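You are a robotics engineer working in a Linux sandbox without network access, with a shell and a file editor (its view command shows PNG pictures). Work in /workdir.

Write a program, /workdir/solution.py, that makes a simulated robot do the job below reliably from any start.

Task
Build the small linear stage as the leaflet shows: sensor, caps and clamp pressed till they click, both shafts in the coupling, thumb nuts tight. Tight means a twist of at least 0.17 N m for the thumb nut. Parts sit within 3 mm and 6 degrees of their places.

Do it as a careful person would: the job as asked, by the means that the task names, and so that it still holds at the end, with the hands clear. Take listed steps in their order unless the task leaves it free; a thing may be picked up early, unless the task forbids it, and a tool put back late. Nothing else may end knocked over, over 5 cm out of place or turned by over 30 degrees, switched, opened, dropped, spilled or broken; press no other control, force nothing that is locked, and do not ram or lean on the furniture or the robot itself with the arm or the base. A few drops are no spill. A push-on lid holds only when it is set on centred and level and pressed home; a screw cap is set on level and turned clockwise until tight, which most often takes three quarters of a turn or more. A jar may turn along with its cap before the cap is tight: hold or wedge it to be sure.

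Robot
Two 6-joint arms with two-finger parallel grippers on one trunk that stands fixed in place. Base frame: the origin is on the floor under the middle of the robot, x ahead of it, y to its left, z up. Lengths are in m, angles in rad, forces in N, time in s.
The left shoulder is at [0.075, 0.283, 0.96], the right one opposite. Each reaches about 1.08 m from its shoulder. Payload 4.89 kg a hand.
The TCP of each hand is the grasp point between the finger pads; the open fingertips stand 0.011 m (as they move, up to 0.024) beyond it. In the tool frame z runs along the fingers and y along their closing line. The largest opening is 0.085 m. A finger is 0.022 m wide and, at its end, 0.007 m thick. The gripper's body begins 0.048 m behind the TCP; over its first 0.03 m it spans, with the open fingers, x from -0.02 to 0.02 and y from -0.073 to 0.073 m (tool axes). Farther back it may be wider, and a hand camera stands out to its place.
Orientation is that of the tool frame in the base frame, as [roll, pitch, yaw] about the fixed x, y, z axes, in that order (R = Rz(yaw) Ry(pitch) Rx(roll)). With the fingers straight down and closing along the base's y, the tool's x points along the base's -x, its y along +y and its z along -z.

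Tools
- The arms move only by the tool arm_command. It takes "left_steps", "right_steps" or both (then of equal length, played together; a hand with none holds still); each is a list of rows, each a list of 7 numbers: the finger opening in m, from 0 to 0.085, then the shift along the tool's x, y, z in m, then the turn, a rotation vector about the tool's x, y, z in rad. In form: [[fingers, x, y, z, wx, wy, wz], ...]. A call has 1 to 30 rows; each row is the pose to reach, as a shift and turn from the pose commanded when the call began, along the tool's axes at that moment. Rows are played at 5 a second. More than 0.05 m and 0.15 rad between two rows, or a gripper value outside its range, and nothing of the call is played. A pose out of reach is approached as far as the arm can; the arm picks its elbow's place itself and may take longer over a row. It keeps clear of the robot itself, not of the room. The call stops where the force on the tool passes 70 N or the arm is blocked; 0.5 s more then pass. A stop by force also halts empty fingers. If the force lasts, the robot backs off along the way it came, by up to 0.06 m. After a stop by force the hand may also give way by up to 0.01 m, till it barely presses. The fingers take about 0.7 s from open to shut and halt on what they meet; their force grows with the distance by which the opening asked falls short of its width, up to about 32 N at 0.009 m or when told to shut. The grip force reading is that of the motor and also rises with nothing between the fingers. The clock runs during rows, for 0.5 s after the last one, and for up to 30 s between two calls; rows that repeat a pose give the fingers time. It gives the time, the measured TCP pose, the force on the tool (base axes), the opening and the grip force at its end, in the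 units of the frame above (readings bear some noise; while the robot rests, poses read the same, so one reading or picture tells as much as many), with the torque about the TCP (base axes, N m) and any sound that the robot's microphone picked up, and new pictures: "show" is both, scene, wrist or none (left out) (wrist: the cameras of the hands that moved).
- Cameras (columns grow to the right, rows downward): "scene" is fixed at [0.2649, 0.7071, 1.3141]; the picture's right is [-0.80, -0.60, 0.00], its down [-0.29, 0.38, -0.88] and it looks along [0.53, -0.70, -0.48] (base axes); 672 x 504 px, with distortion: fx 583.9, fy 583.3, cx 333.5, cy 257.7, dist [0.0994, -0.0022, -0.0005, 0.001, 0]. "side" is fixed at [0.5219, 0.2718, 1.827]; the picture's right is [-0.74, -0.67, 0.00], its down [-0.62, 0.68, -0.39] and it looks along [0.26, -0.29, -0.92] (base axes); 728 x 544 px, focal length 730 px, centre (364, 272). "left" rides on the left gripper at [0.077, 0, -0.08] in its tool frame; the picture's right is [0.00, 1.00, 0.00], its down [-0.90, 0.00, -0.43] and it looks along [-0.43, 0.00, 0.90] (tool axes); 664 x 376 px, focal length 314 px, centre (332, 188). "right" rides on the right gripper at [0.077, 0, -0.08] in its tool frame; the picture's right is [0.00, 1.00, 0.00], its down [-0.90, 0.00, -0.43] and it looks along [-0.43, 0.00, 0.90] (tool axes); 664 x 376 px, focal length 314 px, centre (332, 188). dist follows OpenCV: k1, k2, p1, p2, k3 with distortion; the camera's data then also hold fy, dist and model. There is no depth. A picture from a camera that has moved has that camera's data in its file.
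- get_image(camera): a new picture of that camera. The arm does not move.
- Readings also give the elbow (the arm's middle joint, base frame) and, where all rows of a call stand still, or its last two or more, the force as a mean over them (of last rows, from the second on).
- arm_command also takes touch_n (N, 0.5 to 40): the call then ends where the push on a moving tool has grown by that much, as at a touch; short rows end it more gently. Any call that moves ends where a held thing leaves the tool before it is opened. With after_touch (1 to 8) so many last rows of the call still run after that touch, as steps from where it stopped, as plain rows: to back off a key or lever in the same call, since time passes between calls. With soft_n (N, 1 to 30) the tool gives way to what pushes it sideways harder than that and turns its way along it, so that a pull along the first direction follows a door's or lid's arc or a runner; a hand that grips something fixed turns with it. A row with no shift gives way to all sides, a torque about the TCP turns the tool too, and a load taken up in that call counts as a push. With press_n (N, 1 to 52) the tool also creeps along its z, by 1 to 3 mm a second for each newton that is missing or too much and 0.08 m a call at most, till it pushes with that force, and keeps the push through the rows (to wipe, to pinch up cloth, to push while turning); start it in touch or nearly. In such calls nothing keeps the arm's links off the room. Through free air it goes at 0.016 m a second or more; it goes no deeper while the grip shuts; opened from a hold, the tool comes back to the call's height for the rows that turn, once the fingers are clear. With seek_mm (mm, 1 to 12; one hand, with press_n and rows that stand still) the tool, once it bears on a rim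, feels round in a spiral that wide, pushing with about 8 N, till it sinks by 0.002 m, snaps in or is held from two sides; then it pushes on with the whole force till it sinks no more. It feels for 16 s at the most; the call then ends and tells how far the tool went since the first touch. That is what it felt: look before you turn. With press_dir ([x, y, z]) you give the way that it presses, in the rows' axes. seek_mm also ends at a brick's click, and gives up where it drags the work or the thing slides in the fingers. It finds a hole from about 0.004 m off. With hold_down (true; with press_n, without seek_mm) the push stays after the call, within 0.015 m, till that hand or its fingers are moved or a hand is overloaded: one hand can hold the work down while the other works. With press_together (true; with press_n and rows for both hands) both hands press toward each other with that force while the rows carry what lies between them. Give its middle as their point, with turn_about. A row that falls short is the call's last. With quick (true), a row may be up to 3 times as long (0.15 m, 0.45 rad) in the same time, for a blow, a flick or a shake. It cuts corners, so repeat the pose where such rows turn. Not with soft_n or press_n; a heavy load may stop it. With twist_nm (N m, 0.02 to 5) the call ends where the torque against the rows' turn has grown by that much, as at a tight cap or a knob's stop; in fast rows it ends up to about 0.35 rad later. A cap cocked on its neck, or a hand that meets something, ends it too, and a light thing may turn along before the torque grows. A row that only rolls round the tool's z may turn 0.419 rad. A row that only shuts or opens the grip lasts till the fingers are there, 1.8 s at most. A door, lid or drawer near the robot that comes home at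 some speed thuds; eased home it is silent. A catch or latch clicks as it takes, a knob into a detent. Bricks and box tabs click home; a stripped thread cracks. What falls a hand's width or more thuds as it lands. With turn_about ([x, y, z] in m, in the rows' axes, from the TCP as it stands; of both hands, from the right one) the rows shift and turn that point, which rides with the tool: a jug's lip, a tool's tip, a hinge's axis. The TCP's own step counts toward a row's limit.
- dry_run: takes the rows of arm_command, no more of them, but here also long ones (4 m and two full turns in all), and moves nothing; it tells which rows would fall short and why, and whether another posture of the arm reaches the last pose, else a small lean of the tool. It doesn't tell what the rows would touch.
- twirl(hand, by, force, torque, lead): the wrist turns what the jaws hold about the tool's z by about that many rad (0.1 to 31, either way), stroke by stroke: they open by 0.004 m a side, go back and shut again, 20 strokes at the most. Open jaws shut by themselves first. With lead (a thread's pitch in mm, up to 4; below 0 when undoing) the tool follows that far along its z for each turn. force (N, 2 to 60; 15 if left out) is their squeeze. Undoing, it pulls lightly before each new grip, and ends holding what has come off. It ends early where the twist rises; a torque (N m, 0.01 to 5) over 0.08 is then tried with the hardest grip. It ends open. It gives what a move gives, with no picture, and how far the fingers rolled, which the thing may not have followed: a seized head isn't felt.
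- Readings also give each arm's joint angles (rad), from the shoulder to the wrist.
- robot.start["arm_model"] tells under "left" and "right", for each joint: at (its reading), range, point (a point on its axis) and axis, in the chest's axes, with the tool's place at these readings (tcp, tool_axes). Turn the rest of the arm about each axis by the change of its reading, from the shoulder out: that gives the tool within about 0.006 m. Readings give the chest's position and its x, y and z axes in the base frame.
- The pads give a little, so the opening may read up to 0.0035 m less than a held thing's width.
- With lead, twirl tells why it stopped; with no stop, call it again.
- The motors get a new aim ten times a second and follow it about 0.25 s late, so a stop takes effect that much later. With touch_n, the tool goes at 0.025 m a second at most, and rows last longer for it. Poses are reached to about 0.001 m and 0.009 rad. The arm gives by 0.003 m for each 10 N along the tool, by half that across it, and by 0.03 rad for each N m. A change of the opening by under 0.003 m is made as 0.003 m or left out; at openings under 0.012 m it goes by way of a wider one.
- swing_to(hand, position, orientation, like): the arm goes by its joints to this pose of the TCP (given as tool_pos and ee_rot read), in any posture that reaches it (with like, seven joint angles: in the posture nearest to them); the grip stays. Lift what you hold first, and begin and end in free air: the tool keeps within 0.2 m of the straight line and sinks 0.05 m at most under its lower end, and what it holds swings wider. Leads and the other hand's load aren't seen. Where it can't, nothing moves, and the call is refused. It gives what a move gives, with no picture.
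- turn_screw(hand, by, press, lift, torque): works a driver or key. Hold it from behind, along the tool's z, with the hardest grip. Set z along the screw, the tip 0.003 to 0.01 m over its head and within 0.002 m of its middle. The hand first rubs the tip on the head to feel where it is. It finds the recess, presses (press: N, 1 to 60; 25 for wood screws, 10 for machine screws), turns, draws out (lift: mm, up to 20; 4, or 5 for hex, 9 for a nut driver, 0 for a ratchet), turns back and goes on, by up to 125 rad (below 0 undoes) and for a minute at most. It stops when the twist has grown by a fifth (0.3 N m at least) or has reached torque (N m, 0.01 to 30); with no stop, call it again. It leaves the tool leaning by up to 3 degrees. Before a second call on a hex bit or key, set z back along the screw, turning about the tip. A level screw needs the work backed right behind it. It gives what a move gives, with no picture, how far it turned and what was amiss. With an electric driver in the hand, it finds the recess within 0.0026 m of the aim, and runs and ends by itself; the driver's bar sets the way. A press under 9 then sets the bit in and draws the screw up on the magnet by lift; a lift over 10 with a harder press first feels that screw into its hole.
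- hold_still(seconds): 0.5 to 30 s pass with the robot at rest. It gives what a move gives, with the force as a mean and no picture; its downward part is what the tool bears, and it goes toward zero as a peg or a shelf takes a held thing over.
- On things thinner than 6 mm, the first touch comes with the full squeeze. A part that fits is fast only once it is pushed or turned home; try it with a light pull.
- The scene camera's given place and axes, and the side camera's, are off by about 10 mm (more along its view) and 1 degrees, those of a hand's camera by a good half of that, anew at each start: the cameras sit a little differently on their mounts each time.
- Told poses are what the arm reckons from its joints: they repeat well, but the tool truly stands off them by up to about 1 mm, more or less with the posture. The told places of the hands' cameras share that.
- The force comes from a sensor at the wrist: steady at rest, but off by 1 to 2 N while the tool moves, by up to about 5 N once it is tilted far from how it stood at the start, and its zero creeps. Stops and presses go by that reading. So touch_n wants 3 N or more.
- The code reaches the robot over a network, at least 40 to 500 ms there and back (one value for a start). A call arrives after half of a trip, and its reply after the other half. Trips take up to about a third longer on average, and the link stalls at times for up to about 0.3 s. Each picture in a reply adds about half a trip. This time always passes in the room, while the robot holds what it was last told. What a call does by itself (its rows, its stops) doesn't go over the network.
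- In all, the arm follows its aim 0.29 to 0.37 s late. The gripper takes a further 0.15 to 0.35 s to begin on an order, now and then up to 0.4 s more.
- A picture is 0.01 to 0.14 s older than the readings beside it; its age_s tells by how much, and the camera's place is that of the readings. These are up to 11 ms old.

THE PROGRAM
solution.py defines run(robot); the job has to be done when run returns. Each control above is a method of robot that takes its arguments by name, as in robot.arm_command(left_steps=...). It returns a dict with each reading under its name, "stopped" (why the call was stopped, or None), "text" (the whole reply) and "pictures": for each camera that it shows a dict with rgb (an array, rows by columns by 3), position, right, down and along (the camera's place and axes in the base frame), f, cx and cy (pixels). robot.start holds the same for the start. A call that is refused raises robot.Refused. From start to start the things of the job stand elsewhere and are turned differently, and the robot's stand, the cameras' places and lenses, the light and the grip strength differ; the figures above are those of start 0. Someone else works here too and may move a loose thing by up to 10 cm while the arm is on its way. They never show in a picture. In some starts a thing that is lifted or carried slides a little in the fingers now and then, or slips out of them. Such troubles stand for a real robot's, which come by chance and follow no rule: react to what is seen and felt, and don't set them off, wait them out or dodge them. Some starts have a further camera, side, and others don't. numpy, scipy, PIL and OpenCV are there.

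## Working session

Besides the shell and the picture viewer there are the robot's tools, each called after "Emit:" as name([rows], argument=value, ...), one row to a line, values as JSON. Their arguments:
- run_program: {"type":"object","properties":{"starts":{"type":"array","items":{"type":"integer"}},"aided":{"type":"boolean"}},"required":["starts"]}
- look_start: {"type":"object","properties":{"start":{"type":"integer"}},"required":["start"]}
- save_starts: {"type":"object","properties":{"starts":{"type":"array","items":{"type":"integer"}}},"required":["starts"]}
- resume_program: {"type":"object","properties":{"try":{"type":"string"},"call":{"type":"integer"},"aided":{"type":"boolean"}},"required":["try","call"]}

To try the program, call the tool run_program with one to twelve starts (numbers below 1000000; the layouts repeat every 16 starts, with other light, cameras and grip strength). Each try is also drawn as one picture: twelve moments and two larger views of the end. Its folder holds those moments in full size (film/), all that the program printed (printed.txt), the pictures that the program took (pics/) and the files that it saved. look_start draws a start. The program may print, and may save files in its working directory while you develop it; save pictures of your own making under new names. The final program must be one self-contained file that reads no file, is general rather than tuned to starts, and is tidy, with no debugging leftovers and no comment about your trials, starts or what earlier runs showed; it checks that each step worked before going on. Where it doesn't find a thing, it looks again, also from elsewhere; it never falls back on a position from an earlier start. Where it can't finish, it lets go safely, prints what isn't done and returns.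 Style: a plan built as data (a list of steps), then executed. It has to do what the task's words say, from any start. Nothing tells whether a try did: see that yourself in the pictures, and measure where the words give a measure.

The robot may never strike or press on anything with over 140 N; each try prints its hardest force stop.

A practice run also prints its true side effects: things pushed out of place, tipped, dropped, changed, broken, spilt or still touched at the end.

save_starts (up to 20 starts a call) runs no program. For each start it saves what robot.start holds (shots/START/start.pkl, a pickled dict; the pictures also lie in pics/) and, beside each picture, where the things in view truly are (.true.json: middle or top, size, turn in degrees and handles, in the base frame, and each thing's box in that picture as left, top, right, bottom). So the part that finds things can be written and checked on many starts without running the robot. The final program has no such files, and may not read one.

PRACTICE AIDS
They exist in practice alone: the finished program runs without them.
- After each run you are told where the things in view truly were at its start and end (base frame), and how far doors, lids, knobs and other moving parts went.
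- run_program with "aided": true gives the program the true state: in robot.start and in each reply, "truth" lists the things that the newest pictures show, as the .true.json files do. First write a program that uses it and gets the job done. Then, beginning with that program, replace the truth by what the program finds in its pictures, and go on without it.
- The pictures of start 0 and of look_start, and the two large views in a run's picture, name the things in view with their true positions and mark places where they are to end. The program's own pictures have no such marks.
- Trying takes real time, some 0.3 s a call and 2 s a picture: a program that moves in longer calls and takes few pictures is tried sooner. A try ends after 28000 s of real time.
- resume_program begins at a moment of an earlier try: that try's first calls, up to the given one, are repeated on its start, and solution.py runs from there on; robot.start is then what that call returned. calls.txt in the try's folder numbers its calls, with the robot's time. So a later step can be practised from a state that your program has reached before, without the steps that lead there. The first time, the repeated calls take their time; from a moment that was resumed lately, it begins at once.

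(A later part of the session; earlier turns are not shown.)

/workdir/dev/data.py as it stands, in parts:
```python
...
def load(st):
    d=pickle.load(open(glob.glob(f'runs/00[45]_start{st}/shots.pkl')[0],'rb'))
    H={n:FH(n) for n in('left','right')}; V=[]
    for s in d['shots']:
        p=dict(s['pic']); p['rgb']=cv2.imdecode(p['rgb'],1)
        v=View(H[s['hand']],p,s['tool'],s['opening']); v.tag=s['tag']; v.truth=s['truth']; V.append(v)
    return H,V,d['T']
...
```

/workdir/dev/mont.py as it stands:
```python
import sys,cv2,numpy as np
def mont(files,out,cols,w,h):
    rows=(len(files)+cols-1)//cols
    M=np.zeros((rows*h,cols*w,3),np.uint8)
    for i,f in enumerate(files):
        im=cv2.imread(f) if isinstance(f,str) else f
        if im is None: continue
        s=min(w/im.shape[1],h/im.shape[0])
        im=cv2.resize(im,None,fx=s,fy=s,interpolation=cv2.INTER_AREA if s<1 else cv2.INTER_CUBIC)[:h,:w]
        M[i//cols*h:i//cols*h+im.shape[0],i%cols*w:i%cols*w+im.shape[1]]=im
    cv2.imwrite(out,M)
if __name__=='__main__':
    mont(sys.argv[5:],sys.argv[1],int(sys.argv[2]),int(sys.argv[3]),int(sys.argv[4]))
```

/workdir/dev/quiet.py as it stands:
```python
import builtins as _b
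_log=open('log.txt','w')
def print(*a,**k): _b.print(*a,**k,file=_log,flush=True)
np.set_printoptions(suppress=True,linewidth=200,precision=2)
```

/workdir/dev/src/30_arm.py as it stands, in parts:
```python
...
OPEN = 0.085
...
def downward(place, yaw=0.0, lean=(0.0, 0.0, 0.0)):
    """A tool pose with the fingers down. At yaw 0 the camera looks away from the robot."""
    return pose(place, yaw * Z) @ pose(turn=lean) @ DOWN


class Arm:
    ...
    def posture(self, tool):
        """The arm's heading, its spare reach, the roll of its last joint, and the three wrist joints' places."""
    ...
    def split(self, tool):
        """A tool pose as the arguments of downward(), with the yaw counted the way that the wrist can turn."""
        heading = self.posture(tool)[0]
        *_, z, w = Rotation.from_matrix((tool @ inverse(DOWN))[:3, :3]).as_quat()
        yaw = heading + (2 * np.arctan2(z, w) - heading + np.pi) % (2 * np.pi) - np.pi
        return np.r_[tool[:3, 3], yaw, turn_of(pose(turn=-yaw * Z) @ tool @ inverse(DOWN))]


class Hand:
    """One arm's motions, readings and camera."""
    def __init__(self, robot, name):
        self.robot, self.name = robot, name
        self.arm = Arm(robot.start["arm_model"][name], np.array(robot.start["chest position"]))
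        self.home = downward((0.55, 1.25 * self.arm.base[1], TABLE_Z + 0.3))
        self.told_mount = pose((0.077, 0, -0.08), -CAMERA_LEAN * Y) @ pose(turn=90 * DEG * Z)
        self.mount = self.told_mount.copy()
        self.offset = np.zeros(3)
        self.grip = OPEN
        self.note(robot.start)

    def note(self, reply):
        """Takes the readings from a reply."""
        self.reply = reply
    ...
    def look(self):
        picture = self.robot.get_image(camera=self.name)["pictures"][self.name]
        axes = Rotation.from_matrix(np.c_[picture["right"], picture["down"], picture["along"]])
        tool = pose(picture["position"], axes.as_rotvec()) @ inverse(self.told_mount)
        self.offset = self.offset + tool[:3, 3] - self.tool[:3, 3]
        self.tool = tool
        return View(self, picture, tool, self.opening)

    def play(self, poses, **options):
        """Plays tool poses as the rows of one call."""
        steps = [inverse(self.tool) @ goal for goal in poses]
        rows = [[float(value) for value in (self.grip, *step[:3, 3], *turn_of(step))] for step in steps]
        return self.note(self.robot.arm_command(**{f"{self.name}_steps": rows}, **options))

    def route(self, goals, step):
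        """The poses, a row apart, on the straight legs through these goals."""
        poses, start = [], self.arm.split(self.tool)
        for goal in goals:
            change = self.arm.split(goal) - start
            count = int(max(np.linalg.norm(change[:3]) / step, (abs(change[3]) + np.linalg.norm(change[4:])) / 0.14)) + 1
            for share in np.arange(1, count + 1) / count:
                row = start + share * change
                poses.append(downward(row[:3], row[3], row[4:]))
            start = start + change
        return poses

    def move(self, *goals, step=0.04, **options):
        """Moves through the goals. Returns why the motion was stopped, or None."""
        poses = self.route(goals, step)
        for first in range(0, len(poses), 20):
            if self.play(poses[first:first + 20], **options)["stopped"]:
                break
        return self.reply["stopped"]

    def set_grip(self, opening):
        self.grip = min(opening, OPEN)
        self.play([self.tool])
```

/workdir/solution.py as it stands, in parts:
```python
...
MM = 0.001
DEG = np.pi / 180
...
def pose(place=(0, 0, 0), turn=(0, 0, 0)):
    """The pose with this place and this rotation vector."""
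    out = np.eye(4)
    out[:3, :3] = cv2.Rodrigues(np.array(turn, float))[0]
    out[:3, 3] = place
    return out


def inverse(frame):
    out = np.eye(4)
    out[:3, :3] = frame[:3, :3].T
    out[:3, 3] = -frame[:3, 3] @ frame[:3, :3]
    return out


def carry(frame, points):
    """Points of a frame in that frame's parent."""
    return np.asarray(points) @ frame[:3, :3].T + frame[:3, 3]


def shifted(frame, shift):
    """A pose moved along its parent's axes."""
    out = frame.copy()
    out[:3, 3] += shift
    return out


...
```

View /workdir/start0/pics/000_scene.png

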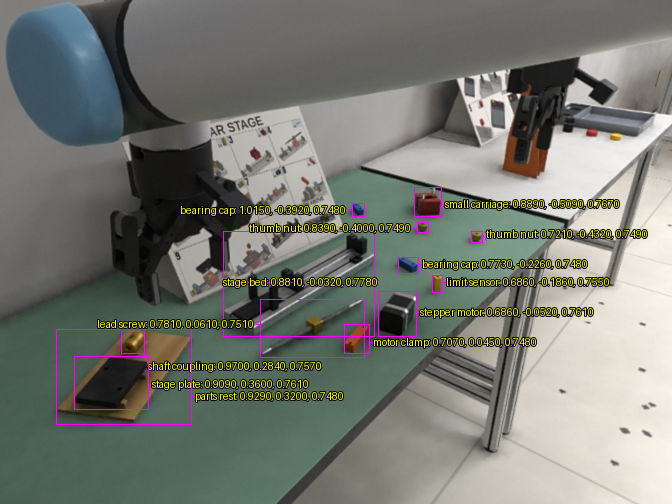

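```bash
cd /workdir && cat > dev/v1.py <<'EOF'
exec(open('dev/data.py').read())
st=int(sys.argv[1])
H,V,T=load(st)
for k,t in T.items(): print(t)
mont([v.image[:,:,::-1].astype(np.uint8) for v in V][:24],'dev/m1.png',4,498,282)
print([(v.hand.name[0],v.tag) for v in V])
EOF
python3 dev/v1.py 16; cat dev/lay.py; python3 dev/lay.py | head -80
```

```text
{'name': 'stage bed', 'centre': [0.881, -0.032, 0.778], 'size': [0.342, 0.076, 0.076], 'yaw': -92.0, 'tilt': 0, 'foot_top_z': [0.74, 0.816]}
{'name': 'small carriage', 'centre': [0.889, -0.509, 0.767], 'size': [0.05, 0.056, 0.053], 'yaw': 44.0, 'tilt': 0, 'foot_top_z': [0.74, 0.793]}
{'name': 'lead screw', 'centre': [0.781, 0.061, 0.751], 'size': [0.232, 0.022, 0.022], 'yaw': 82.0, 'tilt': 0, 'foot_top_z': [0.74, 0.762]}
{'name': 'shaft coupling', 'centre': [0.97, 0.284, 0.757], 'size': [0.021, 0.021, 0.03], 'yaw': -145.0, 'tilt': 90, 'foot_top_z': [0.746, 0.767]}
{'name': 'stepper motor', 'centre': [0.686, -0.052, 0.761], 'size': [0.084, 0.042, 0.042], 'yaw': -79.0, 'tilt': 0, 'foot_top_z': [0.74, 0.782]}
{'name': 'stage plate', 'centre': [0.909, 0.36, 0.761], 'size': [0.09, 0.058, 0.01], 'yaw': -63.0, 'tilt': 0, 'foot_top_z': [0.756, 0.766]}
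{'name': 'limit sensor', 'centre': [0.686, -0.186, 0.755], 'size': [0.014, 0.012, 0.03], 'yaw': -38.0, 'tilt': 0, 'foot_top_z': [0.74, 0.77]}
{'name': 'bearing cap', 'centre': [0.773, -0.226, 0.748], 'size': [0.016, 0.042, 0.016], 'yaw': 75.0, 'tilt': 0, 'foot_top_z': [0.74, 0.756]}
{'name': 'bearing cap', 'centre': [1.015, -0.392, 0.748], 'size': [0.016, 0.042, 0.016], 'yaw': 55.0, 'tilt': 0, 'foot_top_z': [0.74, 0.756]}
{'name': 'motor clamp', 'centre': [0.707, 0.045, 0.748], 'size': [0.016, 0.06, 0.016], 'yaw': 10.0, 'tilt': 0, 'foot_top_z': [0.74, 0.756]}
{'name': 'thumb nut', 'centre': [0.839, -0.4, 0.749], 'size': [0.022, 0.022, 0.018], 'yaw': 75.0, 'tilt': 0, 'foot_top_z': [0.74, 0.758]}
{'name': 'thumb nut', 'centre': [0.721, -0.432, 0.749], 'size': [0.022, 0.022, 0.018], 'yaw': 19.0, 'tilt': 0, 'foot_top_z': [0.74, 0.758]}
{'name': 'parts rest', 'centre': [0.929, 0.32, 0.748], 'size': [0.19, 0.11, 0.016], 'yaw': -63.0, 'tilt': 0, 'foot_top_z': [0.74, 0.756]}
{'name': 'leaflet', 'centre': [1.082, -0.075, 0.873], 'size': [0.42, 0.193, 0.265], 'yaw': -95.0, 'tilt': 0, 'foot_top_z': [0.74, 1.005]}
[('r', 'survey'), ('r', 'survey'), ('r', 'survey'), ('r', 'survey'), ('r', 'bed'), ('r', 'bed'), ('r', 'small carriage'), ('r', 'thumb nut'), ('r', 'thumb nut'), ('r', 'bearing cap'), ('r', 'bearing cap'), ('r', 'limit sensor'), ('r', 'stepper motor'), ('l', 'survey'), ('l', 'survey'), ('l', 'survey'), ('l', 'bed'), ('l', 'bed'), ('l', 'motor clamp'), ('l', 'lead screw'), ('l', 'shaft coupling'), ('l', 'stage plate')]
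import json,pickle,glob
for s in range(16):
    d=pickle.load(open(f'shots/{s}/start.pkl','rb'))
    th={}
    for c in d['pictures']:
        for t in json.load(open(f'shots/{s}/pics/000_{c}.true.json'))['things']:
            th[(t['name'],tuple(t['centre']))]=t
    print('== start',s,d['left_tool_pos'],d['right_tool_pos'],d['chest position'],list(d['pictures']), d['pictures']['left']['f'],d['pictures']['left']['rgb'].shape, d['pictures']['left'].get('dist'))
    for k,t in sorted(th.items()):
        print('   ',t['name'],t['centre'],t['size'],t['yaw'],t['tilt'],t['foot_top_z'],{a:b for a,b in t.items() if a not in('name','centre','size','yaw','tilt','foot_top_z','box')})
== start 0 [0.7206, 0.3576, 1.0012] [0.5666, -0.221, 1.0327] [0.0001, -0.0001, 0.9601] ['scene', 'right', 'left', 'side'] 314.2 (376, 664, 3) None
    bearing cap [0.773, -0.226, 0.748] [0.016, 0.042, 0.016] 75.0 0 [0.74, 0.756] {}
    bearing cap [1.015, -0.392, 0.748] [0.016, 0.042, 0.016] 55.0 0 [0.74, 0.756] {}
    lead screw [0.781, 0.061, 0.751] [0.232, 0.022, 0.022] 82.0 0 [0.74, 0.762] {}
    limit sensor [0.686, -0.186, 0.755] [0.014, 0.012, 0.03] -38.0 0 [0.74, 0.77] {}
    motor clamp [0.707, 0.045, 0.748] [0.016, 0.06, 0.016] 10.0 0 [0.74, 0.756] {}
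    parts rest [0.929, 0.32, 0.748] [0.19, 0.11, 0.016] -63.0 0 [0.74, 0.756] {}
    shaft coupling [0.97, 0.284, 0.757] [0.021, 0.021, 0.03] -145.0 90 [0.746, 0.767] {}
    small carriage [0.889, -0.509, 0.767] [0.05, 0.056, 0.053] 44.0 0 [0.74, 0.793] {}
    stage bed [0.881, -0.032, 0.778] [0.342, 0.076, 0.076] -92.0 0 [0.74, 0.816] {}
    stage plate [0.909, 0.36, 0.761] [0.09, 0.058, 0.01] -63.0 0 [0.756, 0.766] {}
    stepper motor [0.686, -0.052, 0.761] [0.084, 0.042, 0.042] -79.0 0 [0.74, 0.782] {}
    thumb nut [0.721, -0.432, 0.749] [0.022, 0.022, 0.018] 19.0 0 [0.74, 0.758] {}
    thumb nut [0.839, -0.4, 0.749] [0.022, 0.022, 0.018] 75.0 0 [0.74, 0.758] {}
== start 1 [0.6609, 0.3073, 1.0157] [0.5596, -0.2168, 1.0406] [-0.0001, -0.0001, 0.9601] ['scene', 'right', 'left', 'side'] 314.2 (376, 664, 3) None
    bearing cap [0.801, -0.352, 0.748] [0.016, 0.042, 0.016] 125.0 0 [0.74, 0.756] {}
    bearing cap [0.952, -0.191, 0.748] [0.016, 0.042, 0.016] 31.0 0 [0.74, 0.756] {}
    lead screw [0.674, 0.23, 0.751] [0.232, 0.022, 0.022] -86.0 0 [0.74, 0.762] {}
    limit sensor [0.888, -0.362, 0.755] [0.014, 0.012, 0.03] -163.0 0 [0.74, 0.77] {}
    motor clamp [0.957, 0.028, 0.748] [0.016, 0.06, 0.016] -69.0 0 [0.74, 0.756] {}
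    parts rest [0.904, 0.347, 0.748] [0.19, 0.11, 0.016] -73.0 0 [0.74, 0.756] {}
    shaft coupling [0.938, 0.306, 0.757] [0.021, 0.021, 0.03] -155.0 90 [0.746, 0.767] {}
    small carriage [0.747, -0.19, 0.767] [0.05, 0.056, 0.053] 23.0 0 [0.74, 0.793] {}
    stage bed [0.817, 0.039, 0.778] [0.342, 0.076, 0.076] -79.0 0 [0.74, 0.816] {}
    stage plate [0.891, 0.39, 0.761] [0.09, 0.058, 0.01] -73.0 0 [0.756, 0.766] {}
    stepper motor [0.767, 0.318, 0.761] [0.084, 0.042, 0.042] -102.0 0 [0.74, 0.782] {}
    thumb nut [0.698, -0.071, 0.749] [0.022, 0.022, 0.018] 116.0 0 [0.74, 0.758] {}
    thumb nut [0.757, -0.296, 0.749] [0.022, 0.022, 0.018] 139.0 0 [0.74, 0.758] {}
== start 2 [0.5124, 0.2272, 1.0914] [0.6037, -0.2904, 0.9984] [0.0, -0.0002, 0.9599] ['scene', 'right', 'left', 'side'] 314.2 (376, 664, 3) None
    bearing cap [0.653, -0.142, 0.748] [0.016, 0.042, 0.016] -151.0 0 [0.74, 0.756] {}
    bearing cap [0.988, -0.372, 0.748] [0.016, 0.042, 0.016] 154.0 0 [0.74, 0.756] {}
    lead screw [0.734, -0.017, 0.751] [0.232, 0.022, 0.022] -85.0 0 [0.74, 0.762] {}
    limit sensor [0.868, -0.261, 0.755] [0.014, 0.012, 0.03] -84.0 0 [0.74, 0.77] {}
    motor clamp [0.65, 0.116, 0.748] [0.016, 0.06, 0.016] -14.0 0 [0.74, 0.756] {}
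    shaft coupling [0.854, 0.285, 0.757] [0.021, 0.021, 0.03] -162.0 90 [0.746, 0.767] {}
    small carriage [0.698, -0.275, 0.767] [0.05, 0.056, 0.053] 10.0 0 [0.74, 0.793] {}
    stage bed [0.834, -0.014, 0.778] [0.342, 0.076, 0.076] -88.0 0 [0.74, 0.816] {}
    stage plate [0.817, 0.375, 0.761] [0.09, 0.058, 0.01] -80.0 0 [0.756, 0.766] {}
    stepper motor [0.669, -0.041, 0.761] [0.084, 0.042, 0.042] 92.0 0 [0.74, 0.782] {}
    thumb nut [0.731, -0.182, 0.749] [0.022, 0.022, 0.018] -63.0 0 [0.74, 0.758] {}
    thumb nut [1.082, -0.311, 0.749] [0.022, 0.022, 0.018] 148.0 0 [0.74, 0.758] {}
== start 3 [0.6731, 0.2063, 1.0193] [0.6483, -0.3117, 1.0496] [0.0, -0.0, 0.96] ['scene', 'right', 'left', 'side'] 314.2 (376, 664, 3) None
    bearing cap [0.671, -0.17, 0.748] [0.016, 0.042, 0.016] 97.0 0 [0.74, 0.756] {}
    bearing cap [0.799, -0.317, 0.748] [0.016, 0.042, 0.016] 85.0 0 [0.74, 0.756] {}
    lead screw [0.672, 0.118, 0.751] [0.232, 0.022, 0.022] 121.0 0 [0.74, 0.762] {}
    limit sensor [0.755, -0.281, 0.755] [0.014, 0.012, 0.03] 130.0 0 [0.74, 0.77] {}
    motor clamp [0.918, -0.098, 0.748] [0.016, 0.06, 0.016] 145.0 0 [0.74, 0.756] {}
    parts rest [0.917, 0.347, 0.748] [0.19, 0.11, 0.016] -69.0 0 [0.74, 0.756] {}
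    shaft coupling [0.954, 0.308, 0.757] [0.021, 0.021, 0.03] -151.0 90 [0.746, 0.767] {}
    small carriage [0.665, -0.047, 0.767] [0.05, 0.056, 0.053] -151.0 0 [0.74, 0.793] {}
    stage bed [0.817, 0.014, 0.778] [0.342, 0.076, 0.076] -89.0 0 [0.74, 0.816] {}
    stage plate [0.902, 0.39, 0.761] [0.09, 0.058, 0.01] -69.0 0 [0.756, 0.766] {}
    stepper motor [0.722, 0.295, 0.761] [0.084, 0.042, 0.042] -154.0 0 [0.74, 0.782] {}
    thumb nut [0.796, -0.241, 0.749] [0.022, 0.022, 0.018] 176.0 0 [0.74, 0.758] {}
    thumb nut [0.86, -0.356, 0.749] [0.022, 0.022, 0.018] -44.0 0 [0.74, 0.758] {}
== start 4 [0.5692, 0.275, 1.0717] [0.5768, -0.3202, 1.067] [-0.0001, -0.0, 0.9601] ['scene', 'right', 'left', 'side'] 314.2 (376, 664, 3) None
    bearing cap [0.938, -0.236, 0.748] [0.016, 0.042, 0.016] 65.0 0 [0.74, 0.756] {}
    bearing cap [1.093, -0.406, 0.748] [0.016, 0.042, 0.016] 90.0 0 [0.74, 0.756] {}
    lead screw [0.677, 0.03, 0.751] [0.232, 0.022, 0.022] -112.0 0 [0.74, 0.762] {}
    limit sensor [0.729, -0.215, 0.755] [0.014, 0.012, 0.03] 80.0 0 [0.74, 0.77] {}
    motor clamp [0.94, 0.063, 0.748] [0.016, 0.06, 0.016] 55.0 0 [0.74, 0.756] {}
    shaft coupling [0.94, 0.22, 0.757] [0.021, 0.021, 0.03] -175.0 90 [0.746, 0.767] {}
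    small carriage [0.661, -0.487, 0.767] [0.05, 0.056, 0.053] -63.0 0 [0.74, 0.793] {}
    stage bed [0.813, -0.058, 0.778] [0.342, 0.076, 0.076] -88.0 0 [0.74, 0.816] {}
    stage plate [0.925, 0.316, 0.761] [0.09, 0.058, 0.01] -93.0 0 [0.756, 0.766] {}
    stepper motor [0.717, 0.206, 0.761] [0.084, 0.042, 0.042] 176.0 0 [0.74, 0.782] {}
    thumb nut [0.686, -0.191, 0.749] [0.022, 0.022, 0.018] -164.0 0 [0.74, 0.758] {}
    thumb nut [0.956, -0.309, 0.749] [0.022, 0.022, 0.018] 14.0 0 [0.74, 0.758] {}
== start 5 [0.561, 0.2483, 1.0335] [0.6095, -0.2745, 1.0794] [-0.0001, -0.0001, 0.9602] ['scene', 'right', 'left', 'side'] 314.2 (376, 664, 3) None
    bearing cap [0.92, -0.219, 0.748] [0.016, 0.042, 0.016] 144.0 0 [0.74, 0.756] {}
    bearing cap [0.949, -0.152, 0.748] [0.016, 0.042, 0.016] 176.0 0 [0.74, 0.756] {}
    lead screw [0.721, -0.055, 0.751] [0.232, 0.022, 0.022] -102.0 0 [0.74, 0.762] {}
    limit sensor [0.842, -0.265, 0.755] [0.014, 0.012, 0.03] -178.0 0 [0.74, 0.77] {}
    motor clamp [0.948, 0.127, 0.748] [0.016, 0.06, 0.016] -95.0 0 [0.74, 0.756] {}
    shaft coupling [0.916, 0.287, 0.757] [0.021, 0.021, 0.03] -178.0 90 [0.746, 0.767] {}
    small carriage [0.748, -0.401, 0.767] [0.05, 0.056, 0.053] 156.0 0 [0.74, 0.793] {}
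    stage bed [0.831, 0.038, 0.778] [0.342, 0.076, 0.076] 92.0 0 [0.74, 0.816] {}
    stage plate [0.905, 0.384, 0.761] [0.09, 0.058, 0.01] -96.0 0 [0.756, 0.766] {}
    stepper motor [0.754, 0.293, 0.761] [0.084, 0.042, 0.042] 100.0 0 [0.74, 0.782] {}
    thumb nut [0.928, -0.289, 0.749] [0.022, 0.022, 0.018] 68.0 0 [0.74, 0.758] {}Traceback (most recent call last):
  File "/workdir/dev/lay.py", line 10, in <module>
    print('   ',t['name'],t['centre'],t['size'],t['yaw'],t['tilt'],t['foot_top_z'],{a:b for a,b in t.items() if a not in('name','centre','size','yaw','tilt','foot_top_z','box')})
    ~~~~~^^^^^^^^^^^^^^^^^^^^^^^^^^^^^^^^^^^^^^^^^^^^^^^^^^^^^^^^^^^^^^^^^^^^^^^^^^^^^^^^^^^^^^^^^^^^^^^^^^^^^^^^^^^^^^^^^^^^^^^^^^^^^^^^^^^^^^^^^^^^^^^^^^^^^^^^^^^^^^^^^^^^^^^^^
BrokenPipeError: [Errno 32] Broken pipe
```

View /workdir/dev/m1.png

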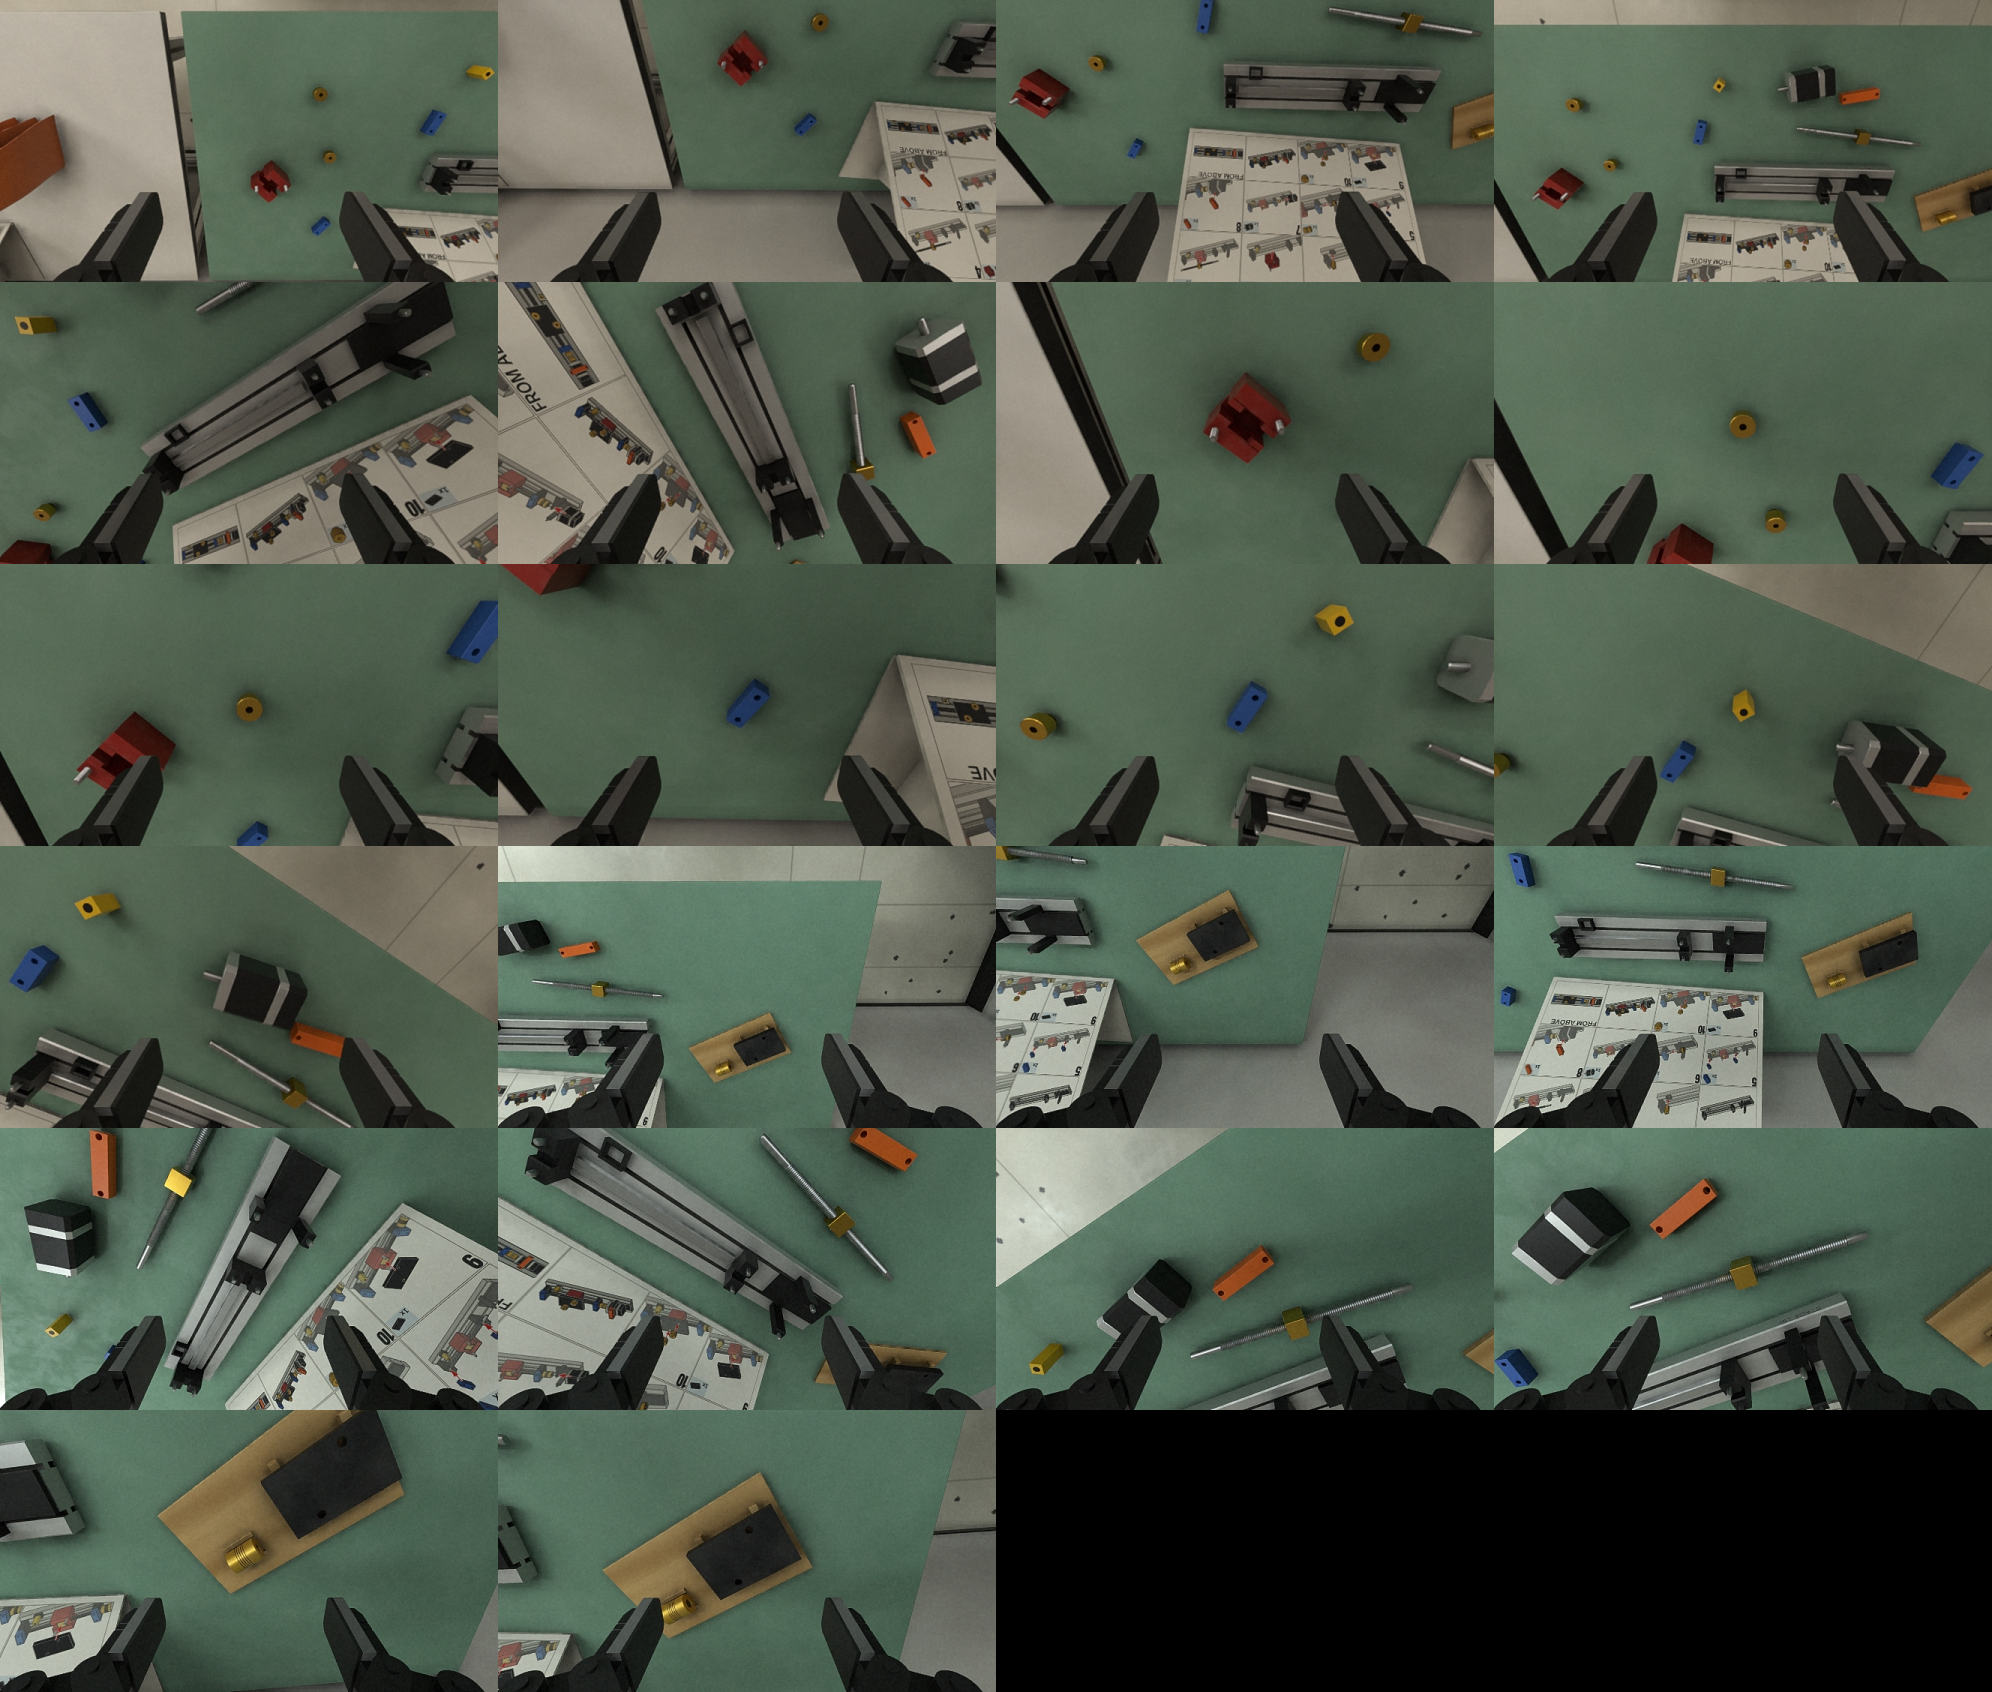

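```bash
cd /workdir && cat runs/007_start0/log.txt | cut -c1-420 | head -40; cat dev/t1.py; cat dev/lat.py
```

```text
import pickle
def run(robot):
    h=Hand(robot,'right'); h.look()
    aim=[h.tool.copy()]; rec=[]
    def raw(tag,d,n=1):
        h.note(robot.arm_command(right_steps=[[0.085,*[float(x)/1000*(i+1)/n for x in d]] for i in range(n)])); h.look()
        aim[0]=aim[0]@pose(np.array(d[:3])/1000,np.array(d[3:])/1000); rec.append((tag,aim[0].copy(),h.tool.copy()))
    for ax,s in((0,.25),(2,.25),(3,2)):
        for k in [1]*14+[-1]*14:
            d=[0]*6; d[ax]=s*k; raw(ax,d)
    rng=np.random.default_rng(0)
    for i in range(30): raw(6,[*rng.normal(0,4,3),0,0,0])
    for i in range(20): raw(7,[*rng.normal(0,20,3),0,0,0],3)
    for i in range(20): raw(8,[*rng.normal(0,4,3),*rng.normal(0,40,3)],2)
    pickle.dump(rec,open('rec.pkl','wb'))
import pickle,glob,numpy as np
exec(open('dev/src/00_head.py').read())
np.set_printoptions(suppress=True,linewidth=250,precision=1)
r=pickle.load(open(glob.glob('runs/007*/rec.pkl')[0],'rb'))
t0=r[0][1]@pose([-.00025,0,0])
for tag in (0,2,3):
    D=[inverse(t0)@m for t,a,m in r if t==tag]
    print(tag); print(np.array([d[:3,3] if tag<3 else turn_of(d) for d in D]).T*1000)
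for tag in (6,7,8):
    D=[inverse(a)@m for t,a,m in r if t==tag]
    print(tag); print(np.array([np.r_[d[:3,3],turn_of(d)][:6 if tag==8 else 3] for d in D]).T*1000)
P=np.array([m[:3,3] for t,a,m in r if t in(6,7)])*1000
print(max((abs(np.exp(2j*np.pi*P[:,2]/s).mean()),s) for s in np.arange(.5,2,.0005)))
```

```bash
cd /workdir && python3 - <<'EOF'
s=open('dev/src/30_arm.py').read()
s=s.replace("""        self.note(robot.start)

""","""        self.note(robot.start)
        self.aim = self.tool

""")
s=s.replace("""        self.offset = self.offset + tool[:3, 3] - self.tool[:3, 3]
        self.tool = tool
""","""        change = tool[:3, 3] - self.tool[:3, 3]
        if not self.offset.any():
            self.aim = tool
        self.offset = self.offset + change
        self.tool = tool
""")
s=s.replace("""        steps = [inverse(self.tool) @ goal for goal in poses]""","""        steps = [inverse(self.aim) @ goal for goal in poses]""")
s=s.replace("""        return self.note(self.robot.arm_command(**{f"{self.name}_steps": rows}, **options))
""","""        reply = self.note(self.robot.arm_command(**{f"{self.name}_steps": rows}, **options))
        self.aim = self.tool if reply["stopped"] or "press_n" in options or "soft_n" in options else poses[-1]
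        return reply
""")
s=s.replace("self.arm.split(self.tool)","self.arm.split(self.aim)").replace("self.play([self.tool])","self.play([self.aim])")
open('dev/src/30_arm.py','w').write(s)
EOF
cat > dev/t2.py <<'EOF'
import pickle,re
def true_pose(t):
    n=t['name']; T=pose(t['centre'],t['yaw']*DEG*Z)
    off={'stage bed':(0,0,-.038),'small carriage':(0,0,-.027),'lead screw':(.003,0,0),'stepper motor':(-.008,0,0)}.get(n,(0,0,0))
    if n=='shaft coupling': T=T@pose((0,0,-.0005),82*DEG*Z)
    return T@pose(off)
class W:
    def __init__(s,r): s.r=r; s.T={}; s.start=r.start; s.upd(r.start); s.n=0; s.Refused=r.Refused
    def upd(s,o):
        for t in o.get('truth') or []:
            k=[k for k in s.T if k[0]==t['name'] and (t['name'] not in('bearing cap','thumb nut') or np.linalg.norm(np.subtract(s.T[k]['centre'],t['centre']))<0.03)]
            s.T[k[0] if k else (t['name'],len(s.T))]=t
    def __getattr__(s,n):
        def f(**k):
            s.o=o=getattr(s.r,n)(**k); s.upd(o); s.n+=1
            opt={a:b for a,b in k.items() if 'steps' not in a}
            if n!='get_image' and (opt or o['stopped'] or 'hear' in o['text'] or 'sound' in o['text']):
                h=k.get('hand') or ('left' if 'left_steps' in k else 'right')
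                print('   #',s.n,n,opt,np.array(o[h+'_tool_pos'])*1000,o[h+'_wrist_force'],o[h+'_moment'],o[h+'_grip_width'],'|',' '.join(l for l in o['text'].split('\n') if not re.match(r'(left_|right_|chest|time_s|truth)',l))[:500], [a for a in o if not re.match(r'(left_|right_|chest|time_s|truth|text|stopped|pictures)',a)])
            return o
        return f
def run(robot):
    w=W(robot); L,R=Hand(w,'left'),Hand(w,'right'); shots=[]
    def snap(h,tag):
        v=h.look(); p=dict(w.o['pictures'][h.name]); p['rgb']=cv2.imencode('.png',p['rgb'])[1]
        shots.append(dict(tag=tag,hand=h.name,pic=p,tool=v.tool,opening=h.opening,truth=w.o['truth']))
        pickle.dump(dict(shots=shots,T=w.T),open('shots.pkl','wb'))
    for h in(L,R): h.look(); h.move(h.home); snap(h,'survey')
    T0=dict(w.T)
    get=lambda n,i=0:[true_pose(t) for k,t in (w.T if n not in('bearing cap','thumb nut') else T0).items() if k[0]==n][i]
    def rep(h,n):
        snap(h,n); B=get('stage bed')
        print(n,'bed',B[:3,3]*1000,[(carry(inverse(B),t['centre'])*1000,t['yaw'],t['tilt']) for t in w.o['truth'] if t['name']==n],'open',h.opening,'F',h.force)
    up=lambda T,z=.9:shifted(T,(z-T[2,3])*Z)
    G=lambda p,yaw=0:downward(np.array(p)*MM,yaw*DEG)
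    def take(h,n,i,g,width,tgt,sym=2,hover=.03):
        P=get(n,i); B=get('stage bed'); best=None
        for a in range(sym):
          for b in range(sym):
            for f in (0,np.pi):
                g1=P@pose(turn=a*2*np.pi/sym*Z)@g@pose(turn=f*Z); rel=pose(np.array(tgt)*MM)@pose(turn=b*2*np.pi/sym*Z)@g@pose(turn=f*Z)
                c=sum(h.arm.posture(x)[2]**2 for x in(g1,B@rel))
                if best is None or c<best[0]: best=c,g1,rel,inverse(P)@g1
        _,g1,rel,gg=best
        h.grip=min(OPEN,width*MM+.02); h.move(up(h.aim),up(g1),shifted(g1,.07*Z)); snap(h,'pre '+n); g1=get(n,i)@gg; h.aim=h.tool
        h.move(shifted(g1,.07*Z),g1,step=.015); h.set_grip(0); h.play([h.aim]*2); h.move(shifted(g1,.02*Z),step=.01); snap(h,'held '+n); g2=B@rel
        h.move(up(g1),up(g2)); snap(h,'over '+n); g2=get('stage bed')@rel; h.aim=h.tool; h.move(up(g2),shifted(g2,hover*Z),step=.02); rep(h,n); print('  goal',g2[:3,3]*1000)
        return g2
    def let(h,n,width):
        h.set_grip(width*MM+.012); h.move(shifted(h.aim,.06*Z),step=.015); h.aim=h.tool; rep(h,n)
    def down(h,g2,press=None):
        h.move(shifted(g2,-.002*Z),step=.003,touch_n=4)
        if press or h.tool[2,3]-g2[2,3]>.002:
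            h.play([h.aim]*8,press_n=press or 8,seek_mm=3)
            h.play([shifted(h.aim,max(h.force[2]-2,0)*.0004*Z)]); print('  relaxed',h.force,(h.tool[:3,3]-g2[:3,3])*1000)
    g=take(R,'limit sensor',0,G((0,0,25),90),14,(121,-27,35),hover=.015); down(R,g,25); let(R,'limit sensor',14)
    g=take(R,'small carriage',0,G((0,0,36),90),50,(54,0,21),hover=.015); down(R,g); let(R,'small carriage',50)
    R.move(up(R.aim),R.home)
    g=take(L,'lead screw',0,G((-40,0,15)),10,(54,0,46),hover=.03); down(L,g); let(L,'lead screw',10)
    L.move(up(L.aim),L.home)
    for i,x in enumerate(BLOCKS_X):
        g=take(R,'bearing cap',i,G((0,0,19),90),16,(x,0,58.4),hover=.015); down(R,g,25); let(R,'bearing cap',16)
    R.move(up(R.aim),R.home)
    g=take(L,'shaft coupling',0,G((0,0,19)),21,(-84,0,46),hover=.02); L.move(g,step=.004,touch_n=4); rep(L,'shaft coupling'); bx=get('stage bed')[:3,0]
    L.move(shifted(g,.024*bx),step=.002,touch_n=4); rep(L,'shaft coupling')
    L.play([L.aim]*8,press_n=8,seek_mm=3,press_dir=[float(v) for v in L.aim[:3,:3].T@bx]); rep(L,'shaft coupling'); let(L,'shaft coupling',21)
    g=take(L,'stepper motor',0,G((-21,0,22)),42,(-136,0,46),sym=1,hover=.055); down(L,g); rep(L,'stepper motor')
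    L.move(shifted(L.aim,.024*bx),step=.002,touch_n=6); rep(L,'stepper motor')
    L.play([L.aim]*8,press_n=8,seek_mm=3,press_dir=[float(v) for v in L.aim[:3,:3].T@bx]); let(L,'stepper motor',42)
    g=take(L,'motor clamp',0,G((0,0,19),90),16,(POSTS_X,0,75),hover=.015); down(L,g,25); let(L,'motor clamp',16)
    g=take(L,'stage plate',0,G((0,0,15)),58,(54,0,63),hover=.022); down(L,g); let(L,'stage plate',58)
    L.move(up(L.aim),L.home)
    for i,s in enumerate(SIDES):
        g=take(R,'thumb nut',i,G((0,0,20),90),22,(54+18*s,20*s,77),sym=16,hover=.012); R.move(g,step=.002,touch_n=3); rep(R,'thumb nut')
        for k in range(2):
            R.note(w.twirl(hand='right',by=31,force=20,torque=.22,lead=1.0)); R.aim=R.tool; rep(R,'thumb nut')
        let(R,'thumb nut',22)
    R.move(up(R.aim),R.home)
EOF
cat dev/src/*.py dev/quiet.py dev/t2.py > solution.py
```

```text
(no output)
```

Emit:
run_program(starts=[3], aided=true)

```text
start 3: the program ran to its end; ended at 451 s after 211 calls; force stops 0; side effects: none; picture: runs/008_start3/film.png
truly, at the start (base frame, m): stage bed middle [0.817, 0.014, 0.778], turned -89.0 degrees; small carriage middle [0.665, -0.047, 0.767], turned -151.0 degrees; lead screw middle [0.672, 0.118, 0.751], turned 121.0 degrees; shaft coupling middle [0.954, 0.308, 0.757], turned -151.0 degrees; stepper motor middle [0.722, 0.295, 0.761], turned -154.0 degrees; stage plate middle [0.902, 0.39, 0.761], turned -69.0 degrees; limit sensor middle [0.755, -0.281, 0.755], turned 130.0 degrees; bearing cap middle [0.671, -0.17, 0.748], turned 97.0 degrees; bearing cap middle [0.799, -0.317, 0.748], turned 85.0 degrees; motor clamp middle [0.918, -0.098, 0.748], turned 145.0 degrees; thumb nut middle [0.86, -0.356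, 0.749], turned -44.0 degrees; thumb nut middle [0.796, -0.241, 0.749], turned 176.0 degrees; parts rest middle [0.917, 0.347, 0.748], turned -69.0 degrees
truly, at the end (base frame, m): stage bed middle [0.816, -0.037, 0.778], turned -89.0 degrees; small carriage middle [0.819, -0.102, 0.788], turned -89.0 degrees; lead screw middle [0.818, -0.106, 0.786], turned 91.0 degrees; shaft coupling middle [0.816, 0.023, 0.771], turned -178.0 degrees; stepper motor middle [0.813, 0.067, 0.786], turned -88.0 degrees; stage plate middle [0.837, -0.062, 0.801], turned -89.0 degrees; limit sensor middle [0.792, -0.158, 0.775], turned 91.0 degrees; bearing cap middle [0.815, 0.001, 0.8], turned 91.0 degrees; bearing cap middle [0.82, -0.196, 0.799], turned 91.0 degrees; motor clamp middle [0.918, -0.098, 0.748], turned 145.0 degrees; thumb nut middle [0.603, -0.244, 0.751], turned -129.0 degrees; thumb nut middle [0.795, -0.237, 0.749], turned 177.0 degrees
```

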